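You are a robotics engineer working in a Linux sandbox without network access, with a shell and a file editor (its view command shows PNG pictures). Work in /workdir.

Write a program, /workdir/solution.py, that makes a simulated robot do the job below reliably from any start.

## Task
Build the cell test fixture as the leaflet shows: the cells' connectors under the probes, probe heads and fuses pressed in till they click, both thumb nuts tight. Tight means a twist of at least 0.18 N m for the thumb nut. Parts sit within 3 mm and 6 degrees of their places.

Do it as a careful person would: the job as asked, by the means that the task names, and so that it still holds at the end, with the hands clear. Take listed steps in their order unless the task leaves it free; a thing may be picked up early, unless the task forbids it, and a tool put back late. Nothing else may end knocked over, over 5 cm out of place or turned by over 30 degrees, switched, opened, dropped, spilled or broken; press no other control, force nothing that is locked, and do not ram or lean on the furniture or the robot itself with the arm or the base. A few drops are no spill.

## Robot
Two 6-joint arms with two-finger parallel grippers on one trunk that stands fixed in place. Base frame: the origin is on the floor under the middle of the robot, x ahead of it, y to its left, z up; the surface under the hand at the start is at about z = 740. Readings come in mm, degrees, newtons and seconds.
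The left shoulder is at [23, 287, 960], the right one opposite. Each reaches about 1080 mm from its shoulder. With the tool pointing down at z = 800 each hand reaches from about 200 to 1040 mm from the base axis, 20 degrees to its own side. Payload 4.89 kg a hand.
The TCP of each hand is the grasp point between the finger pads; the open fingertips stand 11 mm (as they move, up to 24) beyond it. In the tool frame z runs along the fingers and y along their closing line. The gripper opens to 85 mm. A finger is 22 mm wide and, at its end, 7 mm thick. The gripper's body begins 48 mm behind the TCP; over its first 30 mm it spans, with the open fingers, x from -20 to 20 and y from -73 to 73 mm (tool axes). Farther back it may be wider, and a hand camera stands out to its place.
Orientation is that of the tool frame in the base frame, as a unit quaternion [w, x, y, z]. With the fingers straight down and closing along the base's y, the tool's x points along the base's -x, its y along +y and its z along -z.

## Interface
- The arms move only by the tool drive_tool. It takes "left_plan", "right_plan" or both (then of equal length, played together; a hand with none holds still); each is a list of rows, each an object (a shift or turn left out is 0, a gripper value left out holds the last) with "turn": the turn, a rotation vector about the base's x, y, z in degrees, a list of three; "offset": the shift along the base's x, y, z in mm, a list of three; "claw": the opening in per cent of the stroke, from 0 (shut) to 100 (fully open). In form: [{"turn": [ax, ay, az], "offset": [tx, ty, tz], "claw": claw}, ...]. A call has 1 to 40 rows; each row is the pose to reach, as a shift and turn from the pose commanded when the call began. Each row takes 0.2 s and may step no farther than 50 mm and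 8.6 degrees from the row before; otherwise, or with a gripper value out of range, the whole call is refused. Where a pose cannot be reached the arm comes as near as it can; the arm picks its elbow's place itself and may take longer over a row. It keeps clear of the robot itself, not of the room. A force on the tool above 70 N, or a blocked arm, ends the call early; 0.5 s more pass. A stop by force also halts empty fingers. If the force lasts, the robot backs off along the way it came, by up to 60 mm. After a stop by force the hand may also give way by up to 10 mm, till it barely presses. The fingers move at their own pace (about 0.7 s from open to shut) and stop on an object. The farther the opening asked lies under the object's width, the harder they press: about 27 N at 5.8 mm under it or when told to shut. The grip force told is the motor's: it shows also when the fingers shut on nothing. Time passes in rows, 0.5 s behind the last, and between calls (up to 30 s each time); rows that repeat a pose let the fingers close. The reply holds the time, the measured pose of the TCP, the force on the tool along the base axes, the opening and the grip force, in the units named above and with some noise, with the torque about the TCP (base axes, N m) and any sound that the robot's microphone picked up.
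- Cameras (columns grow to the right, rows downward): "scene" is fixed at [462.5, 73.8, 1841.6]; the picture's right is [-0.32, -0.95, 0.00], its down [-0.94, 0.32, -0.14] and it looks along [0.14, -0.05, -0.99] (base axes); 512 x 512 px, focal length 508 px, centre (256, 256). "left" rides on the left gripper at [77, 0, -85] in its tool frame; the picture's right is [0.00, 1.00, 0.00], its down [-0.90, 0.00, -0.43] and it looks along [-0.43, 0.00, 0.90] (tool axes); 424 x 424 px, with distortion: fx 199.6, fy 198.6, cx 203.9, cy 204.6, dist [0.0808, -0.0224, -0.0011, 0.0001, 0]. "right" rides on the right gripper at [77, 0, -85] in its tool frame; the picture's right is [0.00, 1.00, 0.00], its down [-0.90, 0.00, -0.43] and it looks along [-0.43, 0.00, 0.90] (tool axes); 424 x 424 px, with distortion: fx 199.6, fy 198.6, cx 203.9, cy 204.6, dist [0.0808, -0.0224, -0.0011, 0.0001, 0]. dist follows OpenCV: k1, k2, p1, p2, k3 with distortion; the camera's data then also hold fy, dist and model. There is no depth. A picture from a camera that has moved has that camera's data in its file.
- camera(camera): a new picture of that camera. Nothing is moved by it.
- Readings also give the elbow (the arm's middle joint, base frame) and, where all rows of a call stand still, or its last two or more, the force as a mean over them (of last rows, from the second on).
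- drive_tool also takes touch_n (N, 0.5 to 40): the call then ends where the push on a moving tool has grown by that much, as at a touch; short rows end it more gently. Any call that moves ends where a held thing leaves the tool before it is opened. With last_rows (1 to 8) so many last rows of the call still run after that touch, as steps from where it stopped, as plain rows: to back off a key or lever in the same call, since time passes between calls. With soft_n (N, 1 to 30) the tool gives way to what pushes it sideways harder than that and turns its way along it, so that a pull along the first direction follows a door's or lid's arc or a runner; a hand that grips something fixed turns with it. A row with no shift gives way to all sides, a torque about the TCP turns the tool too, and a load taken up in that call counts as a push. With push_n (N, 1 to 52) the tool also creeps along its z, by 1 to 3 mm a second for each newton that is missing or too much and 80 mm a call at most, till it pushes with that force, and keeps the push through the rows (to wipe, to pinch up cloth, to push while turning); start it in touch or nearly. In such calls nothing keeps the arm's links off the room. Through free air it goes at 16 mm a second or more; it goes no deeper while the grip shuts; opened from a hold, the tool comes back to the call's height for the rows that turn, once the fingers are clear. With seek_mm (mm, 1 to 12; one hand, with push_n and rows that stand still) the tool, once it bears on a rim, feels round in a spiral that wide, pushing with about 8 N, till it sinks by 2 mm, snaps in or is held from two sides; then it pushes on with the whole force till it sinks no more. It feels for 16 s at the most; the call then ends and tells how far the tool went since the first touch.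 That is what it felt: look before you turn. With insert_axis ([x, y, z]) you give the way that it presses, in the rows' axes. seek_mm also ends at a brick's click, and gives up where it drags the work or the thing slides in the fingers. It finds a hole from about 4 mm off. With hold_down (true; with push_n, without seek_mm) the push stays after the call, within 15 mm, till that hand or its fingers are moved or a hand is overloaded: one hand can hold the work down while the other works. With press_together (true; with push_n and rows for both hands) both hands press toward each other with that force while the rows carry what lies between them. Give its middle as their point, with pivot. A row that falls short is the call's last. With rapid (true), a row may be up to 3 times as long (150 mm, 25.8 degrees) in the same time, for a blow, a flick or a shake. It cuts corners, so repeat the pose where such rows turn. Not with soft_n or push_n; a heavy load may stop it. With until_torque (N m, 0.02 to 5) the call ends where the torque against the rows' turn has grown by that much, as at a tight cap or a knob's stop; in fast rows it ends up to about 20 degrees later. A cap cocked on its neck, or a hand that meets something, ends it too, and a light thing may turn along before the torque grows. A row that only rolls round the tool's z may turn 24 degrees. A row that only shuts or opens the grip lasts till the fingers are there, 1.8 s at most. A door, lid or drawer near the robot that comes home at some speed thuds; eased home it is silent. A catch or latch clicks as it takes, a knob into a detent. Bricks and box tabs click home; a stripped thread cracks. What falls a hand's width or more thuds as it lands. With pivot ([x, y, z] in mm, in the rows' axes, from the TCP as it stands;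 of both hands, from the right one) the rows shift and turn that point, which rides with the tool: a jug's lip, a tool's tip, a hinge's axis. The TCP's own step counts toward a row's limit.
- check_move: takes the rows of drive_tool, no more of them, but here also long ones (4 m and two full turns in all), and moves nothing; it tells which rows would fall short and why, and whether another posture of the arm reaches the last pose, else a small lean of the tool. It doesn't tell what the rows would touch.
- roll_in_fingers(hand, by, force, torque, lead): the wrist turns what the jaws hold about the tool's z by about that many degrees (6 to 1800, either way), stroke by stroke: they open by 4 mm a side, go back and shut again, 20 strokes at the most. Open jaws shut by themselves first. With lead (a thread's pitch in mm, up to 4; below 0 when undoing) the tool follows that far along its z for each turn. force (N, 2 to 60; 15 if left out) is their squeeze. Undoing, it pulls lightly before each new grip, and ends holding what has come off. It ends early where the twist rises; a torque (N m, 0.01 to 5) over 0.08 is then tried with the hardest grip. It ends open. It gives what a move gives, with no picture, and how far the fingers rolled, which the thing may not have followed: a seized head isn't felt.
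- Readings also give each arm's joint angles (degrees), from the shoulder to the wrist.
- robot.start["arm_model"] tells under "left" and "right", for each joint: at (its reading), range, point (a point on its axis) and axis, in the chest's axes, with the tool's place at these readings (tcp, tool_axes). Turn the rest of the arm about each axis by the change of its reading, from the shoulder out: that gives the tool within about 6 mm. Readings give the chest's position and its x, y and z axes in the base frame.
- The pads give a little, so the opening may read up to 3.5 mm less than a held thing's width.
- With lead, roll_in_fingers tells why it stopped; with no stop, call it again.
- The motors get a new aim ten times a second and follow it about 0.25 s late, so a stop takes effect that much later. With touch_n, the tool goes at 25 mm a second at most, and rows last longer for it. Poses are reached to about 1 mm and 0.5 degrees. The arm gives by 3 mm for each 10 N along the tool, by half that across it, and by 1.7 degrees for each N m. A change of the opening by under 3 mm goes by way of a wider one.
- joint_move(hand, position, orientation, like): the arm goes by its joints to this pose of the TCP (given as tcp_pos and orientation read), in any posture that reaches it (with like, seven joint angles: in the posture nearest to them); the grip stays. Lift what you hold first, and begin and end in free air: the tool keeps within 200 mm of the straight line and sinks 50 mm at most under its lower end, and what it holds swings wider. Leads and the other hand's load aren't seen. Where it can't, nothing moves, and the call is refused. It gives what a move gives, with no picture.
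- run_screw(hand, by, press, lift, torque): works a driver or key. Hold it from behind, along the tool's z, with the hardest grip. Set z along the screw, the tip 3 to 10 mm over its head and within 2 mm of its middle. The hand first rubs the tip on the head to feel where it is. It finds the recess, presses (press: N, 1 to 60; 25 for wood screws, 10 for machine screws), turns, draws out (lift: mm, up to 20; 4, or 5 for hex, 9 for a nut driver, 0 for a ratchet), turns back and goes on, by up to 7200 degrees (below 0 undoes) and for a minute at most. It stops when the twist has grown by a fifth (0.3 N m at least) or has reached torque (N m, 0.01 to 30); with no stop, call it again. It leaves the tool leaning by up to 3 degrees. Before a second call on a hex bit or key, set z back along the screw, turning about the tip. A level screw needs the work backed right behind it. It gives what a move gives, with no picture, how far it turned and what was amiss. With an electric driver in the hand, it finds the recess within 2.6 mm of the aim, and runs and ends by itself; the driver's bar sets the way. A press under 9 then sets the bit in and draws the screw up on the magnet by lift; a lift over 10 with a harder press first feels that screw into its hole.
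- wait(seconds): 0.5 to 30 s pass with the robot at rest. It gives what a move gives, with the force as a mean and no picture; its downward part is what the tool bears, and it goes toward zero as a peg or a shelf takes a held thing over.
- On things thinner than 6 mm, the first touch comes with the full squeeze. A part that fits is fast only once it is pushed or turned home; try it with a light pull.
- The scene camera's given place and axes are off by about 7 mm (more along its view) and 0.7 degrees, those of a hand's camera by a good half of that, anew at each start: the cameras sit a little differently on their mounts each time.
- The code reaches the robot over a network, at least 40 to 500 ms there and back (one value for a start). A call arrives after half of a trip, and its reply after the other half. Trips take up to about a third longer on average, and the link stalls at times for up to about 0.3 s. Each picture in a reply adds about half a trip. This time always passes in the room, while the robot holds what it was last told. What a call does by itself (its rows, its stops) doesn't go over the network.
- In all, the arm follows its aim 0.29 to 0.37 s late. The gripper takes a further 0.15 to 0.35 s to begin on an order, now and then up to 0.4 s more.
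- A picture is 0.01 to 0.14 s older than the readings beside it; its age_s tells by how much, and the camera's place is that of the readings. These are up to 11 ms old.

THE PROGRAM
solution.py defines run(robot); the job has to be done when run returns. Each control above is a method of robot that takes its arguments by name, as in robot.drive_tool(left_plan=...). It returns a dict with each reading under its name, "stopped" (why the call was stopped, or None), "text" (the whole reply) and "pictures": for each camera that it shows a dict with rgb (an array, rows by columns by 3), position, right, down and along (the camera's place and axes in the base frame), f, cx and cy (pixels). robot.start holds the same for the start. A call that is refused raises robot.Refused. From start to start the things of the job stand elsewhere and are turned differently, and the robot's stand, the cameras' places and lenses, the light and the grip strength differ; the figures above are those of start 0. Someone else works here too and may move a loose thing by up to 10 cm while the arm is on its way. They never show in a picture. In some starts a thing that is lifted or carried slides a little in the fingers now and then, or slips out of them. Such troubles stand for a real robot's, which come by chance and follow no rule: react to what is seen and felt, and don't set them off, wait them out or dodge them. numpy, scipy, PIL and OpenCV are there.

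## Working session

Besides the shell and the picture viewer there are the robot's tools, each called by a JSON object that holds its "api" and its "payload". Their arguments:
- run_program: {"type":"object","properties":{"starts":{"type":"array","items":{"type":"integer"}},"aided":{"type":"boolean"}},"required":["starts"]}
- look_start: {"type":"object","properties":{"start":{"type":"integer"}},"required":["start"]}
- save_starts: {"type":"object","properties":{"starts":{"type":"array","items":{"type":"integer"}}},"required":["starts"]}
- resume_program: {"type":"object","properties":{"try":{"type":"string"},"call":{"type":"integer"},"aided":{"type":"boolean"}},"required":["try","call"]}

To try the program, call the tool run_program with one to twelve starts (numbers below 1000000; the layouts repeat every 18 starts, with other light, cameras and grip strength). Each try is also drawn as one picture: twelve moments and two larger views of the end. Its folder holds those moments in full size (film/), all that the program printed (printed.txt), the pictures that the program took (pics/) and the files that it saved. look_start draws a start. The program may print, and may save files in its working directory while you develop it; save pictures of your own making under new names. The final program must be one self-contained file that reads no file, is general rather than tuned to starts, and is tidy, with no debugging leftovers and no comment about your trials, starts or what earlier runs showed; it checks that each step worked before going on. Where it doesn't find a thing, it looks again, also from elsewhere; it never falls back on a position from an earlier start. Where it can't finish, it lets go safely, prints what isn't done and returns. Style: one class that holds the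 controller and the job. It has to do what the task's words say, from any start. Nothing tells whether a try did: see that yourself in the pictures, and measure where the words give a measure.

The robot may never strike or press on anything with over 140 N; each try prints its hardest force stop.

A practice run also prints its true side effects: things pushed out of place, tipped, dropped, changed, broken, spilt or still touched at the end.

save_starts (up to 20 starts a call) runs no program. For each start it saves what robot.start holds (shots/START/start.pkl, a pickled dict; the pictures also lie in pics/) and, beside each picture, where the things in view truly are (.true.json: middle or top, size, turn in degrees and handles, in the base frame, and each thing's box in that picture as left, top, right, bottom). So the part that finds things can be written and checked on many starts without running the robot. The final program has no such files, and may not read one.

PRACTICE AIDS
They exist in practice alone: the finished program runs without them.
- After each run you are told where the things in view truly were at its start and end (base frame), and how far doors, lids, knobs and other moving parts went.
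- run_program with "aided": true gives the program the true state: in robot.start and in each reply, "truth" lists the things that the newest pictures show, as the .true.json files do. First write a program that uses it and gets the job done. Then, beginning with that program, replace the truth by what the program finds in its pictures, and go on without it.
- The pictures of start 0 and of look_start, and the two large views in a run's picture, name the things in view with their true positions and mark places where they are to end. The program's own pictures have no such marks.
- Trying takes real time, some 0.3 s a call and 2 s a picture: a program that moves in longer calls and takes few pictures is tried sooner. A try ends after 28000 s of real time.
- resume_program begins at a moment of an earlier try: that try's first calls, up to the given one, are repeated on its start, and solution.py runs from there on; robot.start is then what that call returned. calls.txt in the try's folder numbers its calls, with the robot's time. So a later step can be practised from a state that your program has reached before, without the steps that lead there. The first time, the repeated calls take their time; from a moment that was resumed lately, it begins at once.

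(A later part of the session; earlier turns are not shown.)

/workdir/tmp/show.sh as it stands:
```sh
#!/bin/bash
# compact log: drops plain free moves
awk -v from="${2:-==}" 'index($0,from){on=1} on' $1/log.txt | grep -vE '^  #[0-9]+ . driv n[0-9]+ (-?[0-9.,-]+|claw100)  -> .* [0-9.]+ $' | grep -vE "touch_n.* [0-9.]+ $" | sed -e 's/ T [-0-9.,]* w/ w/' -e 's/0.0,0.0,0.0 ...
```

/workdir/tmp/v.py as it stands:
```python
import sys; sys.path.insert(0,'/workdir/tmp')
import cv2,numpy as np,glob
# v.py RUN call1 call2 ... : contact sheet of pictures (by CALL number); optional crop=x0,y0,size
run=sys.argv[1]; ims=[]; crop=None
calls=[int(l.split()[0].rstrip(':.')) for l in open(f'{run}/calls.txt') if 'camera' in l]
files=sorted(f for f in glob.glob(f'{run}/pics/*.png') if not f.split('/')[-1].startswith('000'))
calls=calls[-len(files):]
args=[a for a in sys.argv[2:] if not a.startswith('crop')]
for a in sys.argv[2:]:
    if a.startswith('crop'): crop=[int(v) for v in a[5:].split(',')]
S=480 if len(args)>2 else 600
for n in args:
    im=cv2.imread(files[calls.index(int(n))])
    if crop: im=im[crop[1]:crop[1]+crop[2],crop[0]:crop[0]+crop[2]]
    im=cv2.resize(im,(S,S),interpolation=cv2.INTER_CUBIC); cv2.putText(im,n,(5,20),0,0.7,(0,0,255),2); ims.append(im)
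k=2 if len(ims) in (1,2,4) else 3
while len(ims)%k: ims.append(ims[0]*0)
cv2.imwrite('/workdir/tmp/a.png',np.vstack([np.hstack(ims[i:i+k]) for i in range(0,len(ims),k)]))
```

```bash
cd /workdir && bash tmp/show.sh runs/015_start14 "== probe head" 190 | sed -n '1,/LEFT/p;' | head -40 | tail -14; bash tmp/show.sh runs/015_start14 "== probe head" 190 | grep -A14 "v\[298" | tail -15; python3 tmp/v.py runs/015_start14 298 $(grep -A12 "v\[298" runs/015_start14/log.txt | grep -o "HOLD probe head v\[[0-9]*" | grep -o "[0-9]*$" | tail -2) crop130,110,160
```

```text
  PLAN right (90, 19.6, 29.6, 0, 23.5) open 14 lean 0/0 from (906.1,-314.1,740.0 y-32.0) 0s
  #241 r driv n2 claw40  -> 905.0,-313.5,816.7 F -0.1,-0.2,0.0 w 33.5 0.1 
    fit probe head v[242] (908.6,-314.6,740.1 y-29.6) sup 0.85 d -2.4,0.8,-0.1 rot -0.0,0.0,-2.4 err -0.4,-0.6,-0.1 yaw -0.6
    fit probe head v[244] (908.2,-314.3,740.1 y-29.5) sup 0.78 d 0.5,0.1,0.0 rot -0.0,0.0,-0.1 err -0.8,-0.3,-0.1 yaw -0.5
  #247 r driv n2 claw0  -> 908.4,-314.6,788.5 F -0.3,0.1,0.1 w 20.2 25.7 
  PLACE base (34.0,42.5,32.0 y180.0) 0s
    HOLD probe head v[249] (908.8,-315.6,797.1 y-29.2 t1.1) sup 0.75 d -0.5,-0.2,0.1 rot -0.0,-1.0,-0.0 err -0.5,-0.5,-0.1 yaw -0.2 tilt 1
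    HOLD probe head v[253] (846.5,4.6,813.0 y90.2 t0.3) sup 0.73 d 0.6,0.1,0.0 rot -0.0,-0.1,0.0 err 0.4,-1.4,-0.2 yaw 0.2 tilt 1
    fit base v[253] (802.4,39.2,740.3 y-89.9) sup 0.96 d -0.0,0.4,-0.2 rot 0.0,-0.0,-0.0 err -0.6,-0.8,0.3 yaw 0.1
    HOLD probe head v[255] (846.1,5.7,803.6 y90.2 t0.9) sup 0.76 d -0.5,0.1,0.0 rot -0.0,-1.0,0.0 err -0.0,-0.6,-0.6 yaw 0.2 tilt 1
    fit base v[255] (802.5,39.1,740.0 y-89.9) sup 0.96 d 0.2,-0.2,0.3 rot -err -0.5,-0.9,0.0 yaw 0.1
  #258 r driv n24 {'push_n': 5} -> 845.5,6.9,820.8 F -1.6,-1.6,5.3 w 20.2 25.8 heard: snap
  #259 r driv n8 {'push_n': 10} -> 845.5,6.9,820.6 F -3.5,-2.0,11.4 w 20.2 25.7 
  LEFT 0.0
    HOLD probe head v[298] (751.9,-160.3,794.3 y-89.6 t1.1) sup 0.72 d -0.9,0.2,0.1 rot -0.0,-1.2,0.0 err 0.8,0.0,0.1 yaw 0.4 tilt 1
    HOLD probe head v[302] (844.3,73.7,812.0 y-89.9 t1.3) sup 0.91 d 0.8,0.2,-0.2 rot -0.0,1.4,0.0 err 0.4,0.3,-0.2 yaw 0.1 tilt 8
    fit base v[302] (802.7,38.9,739.9 y-89.9) sup 0.98 d -0.2,0.1,0.1 rot err -0.3,-1.1,-0.1 yaw 0.1
    HOLD probe head v[304] (844.9,73.4,803.2 y-89.8 t0.5) sup 0.79 d -0.1,0.2,-0.0 rot -0.0,0.4,0.0 err -0.0,0.3,-1.0 yaw 0.2 tilt 9
    fit base v[304] (802.7,38.9,739.9 y-90.0) sup 0.95 d 0.0,-0.0,0.0 rot 0.0,0.0,0.1 err -0.3,-1.1,-0.1 yaw 0.0
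  #308 l driv n24 {'push_n': 5} -> 845.2,77.1,834.8 F 0.0,1.1,6.0 w 20.2 25.8 
  #309 l driv n8 {'push_n': 9} -> 845.1,77.1,834.7 F -0.3,1.9,10.2 w 20.2 25.8 
  #310 l driv n8 {'push_n': 9, 'seek_mm': 2} -> 844.4,78.3,823.2 F 0.5,0.9,0.0 w 20.2 26.3 the left tool went since the first touch: [-0.8, 1.1, -11.6] | stopped in row 8 (left hand): it san
  #311 l driv n8 {'push_n': 10} -> 845.3,78.0,822.1 F -1.3,-0.5,9.3 w 20.2 25.3 
  #312 l driv n8 {'push_n': 16} -> 845.4,77.6,821.0 F -0.9,-1.0,15.3 w 20.2 25.8 
  #313 l driv n8 {'push_n': 24} -> 844.8,76.9,819.4 F -2.1,-3.4,23.7 w 20.2 26.0 heard: snap
  LEFT -0.9
  #314 l driv n2 claw33  -> 844.8,76.9,819.1 F -0.3,0.1,0.2 w 28.0 0.1 heard: pop
== bush at #315 t=600.4 cpu 45
  PLAN right (90, 22, 5, 0, 1.5) open 14 lean 0/0 from (875.3,-126.8,740.0 y-30.0) 0s
```

View /workdir/tmp/a.png

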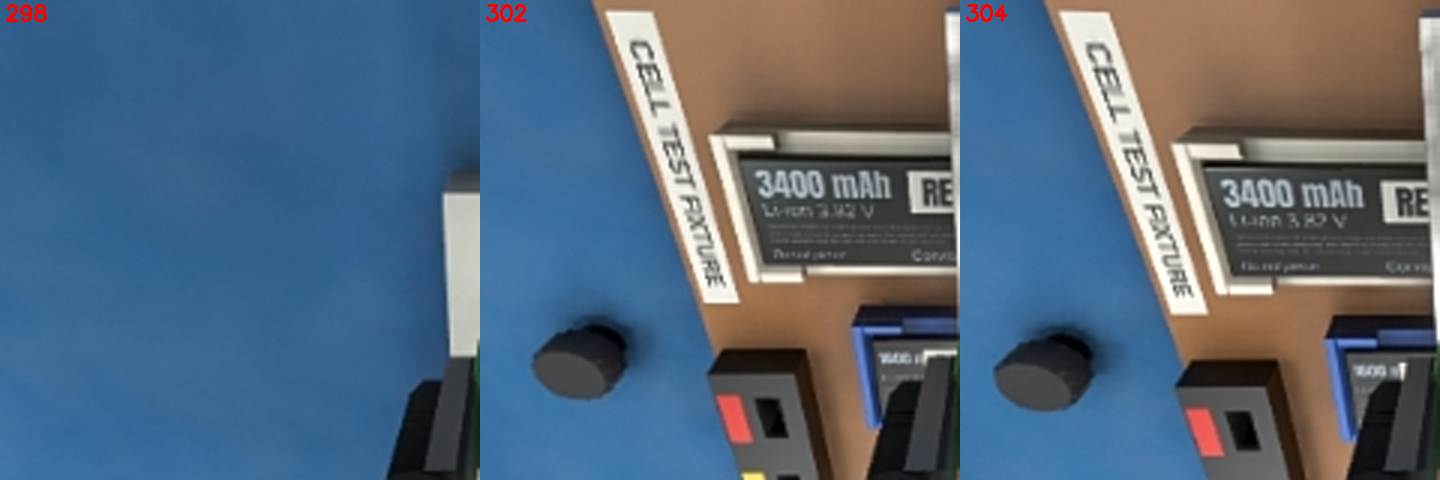

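```bash
cd /workdir; ls; wc -l src/*; cat build.py; cat src/a_geometry.py src/b_parts.py
```

```text
build.py
pics
runs
shots
solution.py
src
start0
tmp
  215 src/a_geometry.py
  202 src/b_parts.py
  401 src/c_vision.py
   59 src/d_arms.py
  839 src/e_job.py
 1716 total
import sys,glob
src='\n\n'.join(open(f).read() for f in sorted(glob.glob('/workdir/src/*.py')))
if 'debug' in sys.argv[1:]: src+='\n\n'+open('/workdir/tmp/debug.py').read()
for a in sys.argv[1:]:
    if ':' in a: r,n=a.split(':'); src+=f'\n_RESUME = ({r!r}, {int(n)})\n'
    if a.endswith('.py'): src+='\n'+open('/workdir/tmp/'+a).read()
open('/workdir/solution.py','w').write(src)
"""Builds the cell test fixture with two arms, guided by their hand cameras and force readings.

Lengths are in mm and angles in degrees. A pose is a 4 x 4 matrix. A thing's own frame has its
origin in the middle of its underside.
"""
from collections import namedtuple
from functools import cache
from itertools import chain, islice, product
from types import SimpleNamespace

import cv2
import numpy as np
from scipy.ndimage import map_coordinates
from scipy.spatial.transform import Rotation

# ---------------------------------------------------------------- poses


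def shift(x=0.0, y=0.0, z=0.0):
    pose = np.eye(4)
    pose[:3, 3] = x, y, z
    return pose


def turn(x=0.0, y=0.0, z=0.0):
    pose = np.eye(4)
    pose[:3, :3] = cv2.Rodrigues(np.radians([x, y, z], dtype=float))[0]
    return pose


def motion(values):
    return shift(*values[:3]) @ turn(*values[3:6])


def inverse(pose):
    return np.linalg.inv(pose)


def carry(pose, points):
    return np.asarray(points) @ pose[:3, :3].T + pose[:3, 3]


def turn_between(start, end):
    return Rotation.from_matrix(end[:3, :3] @ start[:3, :3].T).as_rotvec(degrees=True)


def between(start, end, share):
    pose = turn(*share * turn_between(start, end)) @ start
    pose[:3, 3] = start[:3, 3] + share * (end - start)[:3, 3]
    return pose


def yaw_of(pose):
    return np.degrees(np.arctan2(pose[1, 0], pose[0, 0]))


def tilt_of(axis):
    return np.degrees(np.arccos(np.clip(axis[2], -1, 1)))


def length(vector):
    return np.linalg.norm(vector, axis=-1)


def wrapped(angle):
    return (angle + 180.0) % 360.0 - 180.0


# ---------------------------------------------------------------- shapes
# A shape is a list of upright blocks. A block with no height is a mark on a surface.

Block = namedtuple("Block", "round x y wide deep foot top tone")


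def box(x, y, wide, deep, foot, top, tone=None):
    return Block(False, x, y, wide, deep, foot, top, tone)


def disc(x, y, across, foot, top, tone=None):
    return Block(True, x, y, across, across, foot, top, tone)


def solids(blocks):
    return [block for block in blocks if block.top > block.foot]


def skin(block, step):
    """Points all over a block's surface, at most step apart."""
    size = np.array([block.wide, block.deep, block.top - block.foot])
    counts = np.maximum(np.ceil(size / step).astype(int) + 1, [5, 5, 2] if block.round else 2)
    unit = np.array(list(product(*(np.linspace(-1, 1, count) for count in counts))))
    unit = unit[np.abs(unit).max(1) == 1]
    if block.round:
        flat = unit[:, :2]
        flat *= (np.abs(flat).max(1) / np.maximum(length(flat), 1e-9))[:, None]
    return unit * size / 2 + [block.x, block.y, (block.top + block.foot) / 2]


def facets(blocks, step):
    """Patches all over a shape's surface: their middles, their areas as normals, and their tones."""
    points, areas = [], []
    for block in solids(blocks):
        size = np.array([block.wide, block.deep, block.top - block.foot])
        counts = np.ceil(size / step).astype(int)
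        for axis, sign in product(range(3), (1, -1)):
            ranges = [[sign] if index == axis else (2 * np.arange(count) + 1) / count - 1
                      for index, count in enumerate(counts)]
            unit = np.array(list(product(*ranges)))
            normals = np.tile(sign * np.eye(3)[axis], (len(unit), 1))
            if block.round:
                flat = unit[:, :2]
                flat *= (np.abs(flat).max(1) / np.maximum(length(flat), 1e-9))[:, None]
                normals = np.pi / 4 * (normals if axis == 2 else unit * [1, 1, 0])
            points.append(unit * size / 2 + [block.x, block.y, (block.top + block.foot) / 2])
            areas.append(normals * size.prod() / size[axis] / len(unit))
    points, areas = np.concatenate(points), np.concatenate(areas)
    outer = gaps_to(blocks, points + 0.1 * areas / length(areas)[:, None]) > 0
    tones = np.full(len(points), None)
    for block in blocks:
        tones[gaps_to([block._replace(top=block.top + 0.01)], points) < 0.02] = block.tone
    return points[outer], areas[outer], tones[outer]


@cache
def hull(block):
    return skin(block, 60)


def gaps_to(blocks, points):
    """How far each point is from a shape; below zero where it lies inside."""
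    gaps = np.full(len(points), np.inf)
    for block in solids(blocks):
        half = np.array([block.wide, block.deep, block.top - block.foot]) / 2
        offset = np.abs(points - [block.x, block.y, (block.top + block.foot) / 2])
        if block.round:
            offset[:, 0], offset[:, 1] = length(offset[:, :2]), 0
        beyond = offset - half
        gaps = np.minimum(gaps, length(np.maximum(beyond, 0)) + np.minimum(beyond.max(1), 0))
    return gaps


def distance(blocks, points):
    return gaps_to(blocks, points).min() if len(points) else np.inf


def joined(pairs):
    return tuple(np.concatenate(column) for column in zip(*pairs))


def line(start, end, step):
    """Points along a straight edge, clear of its ends, and the way that it runs at each."""
    span = length(end - start)
    count = max(1, int((span - 1.5) / step))
    share = (0.75 + (np.arange(count) + 0.5) / count * (span - 1.5)) / span
    return start + share[:, None] * (end - start), np.tile((end - start) / span, (count, 1))


def rim(block, z, step):
    """Points round a block at height z, and the way that the edge runs at each."""
    a, b = block.wide / 2, block.deep / 2
    if block.round:
        angle = np.linspace(0, 2 * np.pi, max(12, int(2 * np.pi * a / step)), endpoint=False)
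        flat = a * np.c_[np.cos(angle), np.sin(angle)]
        ways = np.c_[-np.sin(angle), np.cos(angle), 0 * angle]
        return np.c_[flat + [block.x, block.y], 0 * angle + z], ways
    corners = np.array([[-a, -b, 0], [a, -b, 0], [a, b, 0], [-a, b, 0]]) + [block.x, block.y, z]
    return joined(line(p, q, step) for p, q in zip(corners, np.roll(corners, -1, 0)))


def hidden(points, eye, blocks, margin):
    """Which points lie behind one of the blocks, these grown by margin, as seen from eye."""
    ray = eye - points
    ray[np.abs(ray) < 1e-9] = 1e-9
    result = np.zeros(len(points), bool)
    for block in solids(blocks):
        half = np.array([block.wide, block.deep, block.top - block.foot]) / 2 + margin
        start = points - [block.x, block.y, (block.top + block.foot) / 2]
        one, two = (-half - start) / ray, (half - start) / ray
        enter, leave = np.minimum(one, two), np.maximum(one, two)
        if block.round:
            square = (ray[:, :2] ** 2).sum(1)
            middle = -(ray[:, :2] * start[:, :2]).sum(1) / square
            inside = middle ** 2 - ((start[:, :2] ** 2).sum(1) - half[0] ** 2) / square
            span = np.sign(inside) * np.sqrt(np.abs(inside))
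            enter[:, :2], leave[:, :2] = (middle - span)[:, None], (middle + span)[:, None]
        result |= np.maximum(enter.max(1), 0) < np.minimum(leave.min(1), 1)
    return result


def face_edges(blocks, eye, step):
    """The edges round those level faces of a shape that are turned toward eye."""
    return joined(rim(block, block.top if eye[2] > 0 else block.foot, step) for block in blocks)


def outline_edges(blocks, eye, step):
    """The edges that bound a shape as seen from eye, and those of its marks."""
    found = []
    for block in solids(blocks):
        found += [rim(block, block.top, step), rim(block, block.foot, step)]
        if block.round:
            away = eye[:2] - [block.x, block.y]
            spread = np.arccos(min(1.0, block.wide / 2 / max(length(away), 1e-6)))
            angle = np.arctan2(away[1], away[0]) + np.array([spread, -spread])
            uprights = block.wide / 2 * np.c_[np.cos(angle), np.sin(angle)]
        else:
            uprights = np.array(list(product((-0.5, 0.5), repeat=2))) * [block.wide, block.deep]
        for x, y in uprights + [block.x, block.y]:
            found.append(line(np.array([x, y, block.foot]), np.array([x, y, block.top]), step))
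    points, ways = joined(found)
    aside = np.cross(points - eye, ways)
    aside *= 0.2 / np.maximum(length(aside), 1e-9)[:, None]
    inner = [hidden(eye + 2 * (points + side * aside - eye), eye, blocks, 0) for side in (1, -1)]
    bounding = ~(inner[0] & inner[1])
    marks = [rim(block, block.top, step) for block in blocks if block.top == block.foot]
    return joined([(points[bounding], ways[bounding]), *marks])
# ---------------------------------------------------------------- the fixture and its parts

PLATE = 18.0
POST_X, POST_Y, POST_TOP = 90.0, 42.5, 72.0
WINDOW_X = 34.0
SOCKET_XS, SOCKET_Y, SOCKET_TOP = (40.0, 82.0), -44.5, 33.0
NEST_FLOOR = 9.0
HEAD_POCKETS, FUSE_POCKETS = (-75, 25), (-25, 75)
CELL_REST_X, CELL_REST_TOP = 43.0, 14.0
SIGNS = (1, -1)
STROKE = 85.0
ON_END, ON_FACE, ON_TOP = turn(y=90), turn(x=90), turn(x=180)

# A way to hold a part: the direction that the fingers close along, the width there, the height of
# the grip, how far it lies from the part's middle, how low the fingertips may go, what it costs.
Grip = namedtuple("Grip", "direction width z along low cost", defaults=(0, 1.5, 0))


def spread_out(grip, *distances):
    """A grip, and the same at these distances to either side of it."""
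    return [grip] + [grip._replace(along=side * along, cost=along / 3)
                     for along in distances for side in SIGNS]


def shallow(grips):
    """These grips, and the same with the fingertips held higher."""
    return grips + [grip._replace(low=grip.low + 3.5, cost=grip.cost + 10) for grip in grips]


def make_kind(name, blocks, symmetry, grips=(), falls=(), by_outline=False, reversible=False):
    """A kind of thing.

    symmetry: the turn after which it looks the same, 0 if it is round.
    falls: the turns that take it from upright to the other stances in which it can rest.
    by_outline: whether its flanks look like its top, so that only its outline can be measured.
    reversible: whether either end may be its top.
    """
    step = max(6.0, max(block.deep for block in blocks) / 20)
    body = np.concatenate([skin(block, step) for block in solids(blocks)])
    body = body[gaps_to(blocks, body) > -1]
    return SimpleNamespace(
        name=name, blocks=blocks, symmetry=symmetry, grips=grips, stances=(np.eye(4), *falls),
        by_outline=by_outline, reversible=reversible, body=body, height=body[:, 2].max(),
        middle=np.array([0, 0, body[:, 2].mean()]), radius=length(body[:, :2]).max())


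def nest_kind(name, deep, hole_y, tone):
    wide, wall, corner, top = 48.6, 3.3, 17, 14
    blocks = [box(0, 0, wide, deep, 0, NEST_FLOOR, tone)]
    for end in SIGNS:
        blocks += [box(0, end * (deep - wall) / 2, wide, wall, NEST_FLOOR, top, tone),
                   *(disc(0, end * hole_y, 6.5, z, z) for z in (0, NEST_FLOOR))]
        blocks += [box(side * (wide - wall) / 2, end * (deep - corner) / 2, wall, corner,
                       NEST_FLOOR, top, tone) for side in SIGNS]
    grips = spread_out(Grip(0, wide, 4.5), deep / 2 - 12)
    if deep < STROKE - 14:
        grips.append(Grip(90, deep, 4.5, cost=10))
    return make_kind(name, blocks, 180, shallow(grips), [ON_TOP])


def cell_kind(name, long, wide):
    flap, top = 14.6, 3.2
    blocks = [box(-flap / 2, 0, long - flap, wide, 0, top, "foil"),
              box((long - flap) / 2, 0, flap, wide - 1.3, 0, 1.3, "foil"),
              box(long / 2 - 28.3, 8.1, 21.5, 13.7, top, top, "label"),
              box(long / 2 - 10.1, -11.4, 4.2, 7.6, 1.3, 1.3, "brass")]
    grips = spread_out(Grip(90, wide, top / 2, low=-0.6), long / 2 - flap - 2)
    return make_kind(name, blocks, 360, grips, [ON_TOP], by_outline=True)


def ring_kind(name, across, height, grip_z, tone, hole_tone, by_outline):
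    blocks = [disc(0, 0, across, 0, height, tone),
              *(disc(0, 0, 8.6, z, z, hole_tone) for z in (0, height))]
    return make_kind(name, blocks, 0, [Grip(90, across, grip_z)], [ON_END], by_outline, True)


def plug_kind(name, blocks):
    cap = blocks[0]
    grips = [Grip(90, cap.deep + 0.6, cap.top - 8, low=cap.foot + 1.5),
             Grip(0, cap.wide + 0.6, cap.top - 8, low=cap.foot + 1.5, cost=5)]
    return make_kind(name, blocks, 180, grips, [ON_END, ON_FACE, ON_TOP], by_outline=True)


BASE = make_kind("base", [
    box(0, 0, 219.6, 134.7, 0, PLATE, "brown"),
    box(-50, -58.5, 95.6, 12.3, PLATE, PLATE, "white"),
    box(61, -47.5, 86, 30, PLATE, SOCKET_TOP, "dark"),
    *(box(x, SOCKET_Y, 20.8, 8.8, SOCKET_TOP, SOCKET_TOP) for x in SOCKET_XS),
    *(box(x, -58.1, 24.2, 8.3, SOCKET_TOP, SOCKET_TOP, tone)
      for x, tone in zip(SOCKET_XS, ("red", "yellow"))),
    *(disc(side * POST_X, POST_Y, 4, PLATE, POST_TOP) for side in SIGNS),
    *(disc(x, y, 3, PLATE, 24.7)
      for x, y in ((-45, 39.5), (-45, -20.5), (22.6, 39.5), (22.6, 9.5))),
], 360)
LONG_NEST = nest_kind("long nest", 99.6, 30, "white")
SHORT_NEST = nest_kind("short nest", 69.4, 15, "violet")
LONG_CELL = cell_kind("long cell", 88.1, 36.6)
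SHORT_CELL = cell_kind("short cell", 57.6, 37.8)
SLEEVE = ring_kind("sleeve", 18, 26, 18, "brass", "bore", by_outline=True)
BUSH = ring_kind("bush", 22, 10, 5, "white", "gap", by_outline=False)
BAR = make_kind("bar", [
    box(0, 0, 208.2, 28.3, 0, 10, "white"), box(0, 0, 25, 21, 10, 18, "dark"),
    *(disc(side * POST_X, 0, 8.7, z, z) for side in SIGNS for z in (0, 10)),
    *(box(side * WINDOW_X, 0, 18.5, 13, z, z, "gap") for side in SIGNS for z in (0, 10)),
], 180, [*shallow(spread_out(Grip(90, 28, 5), 30, 60)), Grip(0, 25, 14, low=11.5, cost=15)],
    [ON_TOP])
HEAD = plug_kind("probe head", [
    box(0, 0, 25.4, 19, 22, 37.6, "green"), box(0, 0, 16, 12, 7, 22, "green"),
    box(0, 0, 6, 2, 0, 7)])
RED_FUSE, YELLOW_FUSE = (
    plug_kind(f"{tone} fuse", [box(0, 0, 25.3, 11.6, 12, 29.6, tone),
                               box(0, 0, 19.5, 6, 0, 12, tone)]) for tone in ("red", "yellow"))
NUT = make_kind("thumb nut", [disc(0, 0, 27.5, 10, 20, "dark"), disc(0, 0, 17.7, 0, 10, "dark")],
                0, [Grip(90, 28, 15)], [ON_END, ON_TOP], by_outline=True)
HOLDER = make_kind("parts holder", [
    box(0, 0, 210, 44, 0, 26, "white"),
    *(box(x, 0, 19.5, 15.4, 26, 26, "gap") for x in HEAD_POCKETS),
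    *(box(x, 0, 21.4, 9.6, 26, 26, "gap") for x in FUSE_POCKETS),
], 360)
CELL_REST = make_kind("cell rest", [
    box(0, 0, 170, 100, 0, 4, "white"),
    box(CELL_REST_X, 0, 21, 80, 4, CELL_REST_TOP, "white"),
    box(-CELL_REST_X, 0, 21, 52, 4, CELL_REST_TOP, "white"),
    box(CELL_REST_X, 0, 37, 88, CELL_REST_TOP, CELL_REST_TOP, "foil"),
    box(-CELL_REST_X, 0, 38, 58, CELL_REST_TOP, CELL_REST_TOP, "foil"),
], 360)
LEAFLET = make_kind("leaflet", [
    box(40, 0, 80, 420, 0, 0, "paper"), box(45, -135, 50, 90, 0, 0, "brown"),
    box(100, 0, 40, 440, 0, 0, "any"),
    *(box((193 + x) / 2, 0, 193 - x, 420, x * 1.73, x * 1.73 + 26.5) for x in np.arange(10) * 15.3),
], 360)


def alike(kind, pose):
    """The poses that differ from this one only by the thing's symmetry.

    Of a round thing that does not stand upright, the first has its y axis level.
    """
    if not kind.symmetry and abs(pose[2, 2]) < 0.99:
        pose = pose @ turn(z=np.degrees(np.arctan2(pose[2, 1], pose[2, 0])))
    ends = [pose, pose @ shift(z=kind.height) @ ON_TOP] if kind.reversible else [pose]
    return [end @ turn(z=yaw) for end in ends for yaw in range(0, 360, kind.symmetry or 30)]


def nearest(kind, pose, other):
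    """Of the poses alike to one, that which is turned least from the other."""
    return max(alike(kind, pose), key=lambda pose: np.trace(pose[:3, :3].T @ other[:3, :3]))


def apart(kind, one, two):
    """By how much a thing is shifted and turned between two poses, its symmetry aside."""
    two = nearest(kind, two, one)
    angle = length(turn_between(one, two)) if kind.symmetry else tilt_of(two[:3, 2] @ one[:3, :3])
    return np.array([length(carry(one, kind.middle) - carry(two, kind.middle)), angle])


def rested(kind, pose):
    """The pose, shifted so that the thing stands on the level z = 0, over the origin."""
    return shift(*-carry(pose, kind.middle)[:2], -carry(pose, kind.body)[:, 2].min()) @ pose


def levelled(kind, pose):
    """The pose with the thing tipped, about its middle, into the stance that is nearest to it."""
    ups = [(stance @ other)[2, :3] for stance in kind.stances for other in alike(kind, np.eye(4))]
    if not kind.symmetry:
        ups.append(pose[2, :3] * [1, 1, 0] / max(length(pose[2, :2]), 1e-9))
    up = pose[:3, :3] @ max(ups, key=lambda up: up @ pose[2, :3])
    axis, middle = np.cross(up, [0, 0, 1]), shift(*carry(pose, kind.middle))
    return middle @ turn(*axis * tilt_of(up) / max(length(axis), 1e-9)) @ inverse(middle) @ pose


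# ---------------------------------------------------------------- the hands

DOWN = turn(y=180)
PAD_HALF = 11.0


def fingertip(opening):
    """How far the fingertips stand beyond the TCP at this opening."""
    return np.interp(opening, [0, 12, 28, 48, 66, 85], [23.8, 24.2, 23.8, 21.1, 17.2, 10.6])


def hand_shape(opening):
    """The gripper in its tool frame, without the camera."""
    tip, half = fingertip(opening), opening / 2
    blocks = [disc(0, 0, 76, -135, -68)]
    for side in SIGNS:
        for wide, inner, outer, start, end in (
                (22, half, half + 7.5, 0, 19), (22, half, half + 13, 19, 38),
                (28, half, half + 22, 36, 44), (28, half, half + 31, 44, 62),
                (40, half - 4, half + 12, 40, 62), (40, 0, half / 2 + 45, 62, 100)):
            blocks.append(box(0, side * (inner + outer) / 2, wide, outer - inner,
                              tip - end, tip - start))
    return blocks


def lowest_of_hand(pose, opening):
    return min(carry(pose, hull(block))[:, 2].min() for block in hand_shape(opening))


CAMERA_SHAPE = [box(66, 0, 76, 50, -125, -68), disc(0, 0, 100, -290, -130)]
CAMERA_CORNERS = np.concatenate([hull(block) for block in CAMERA_SHAPE])
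```

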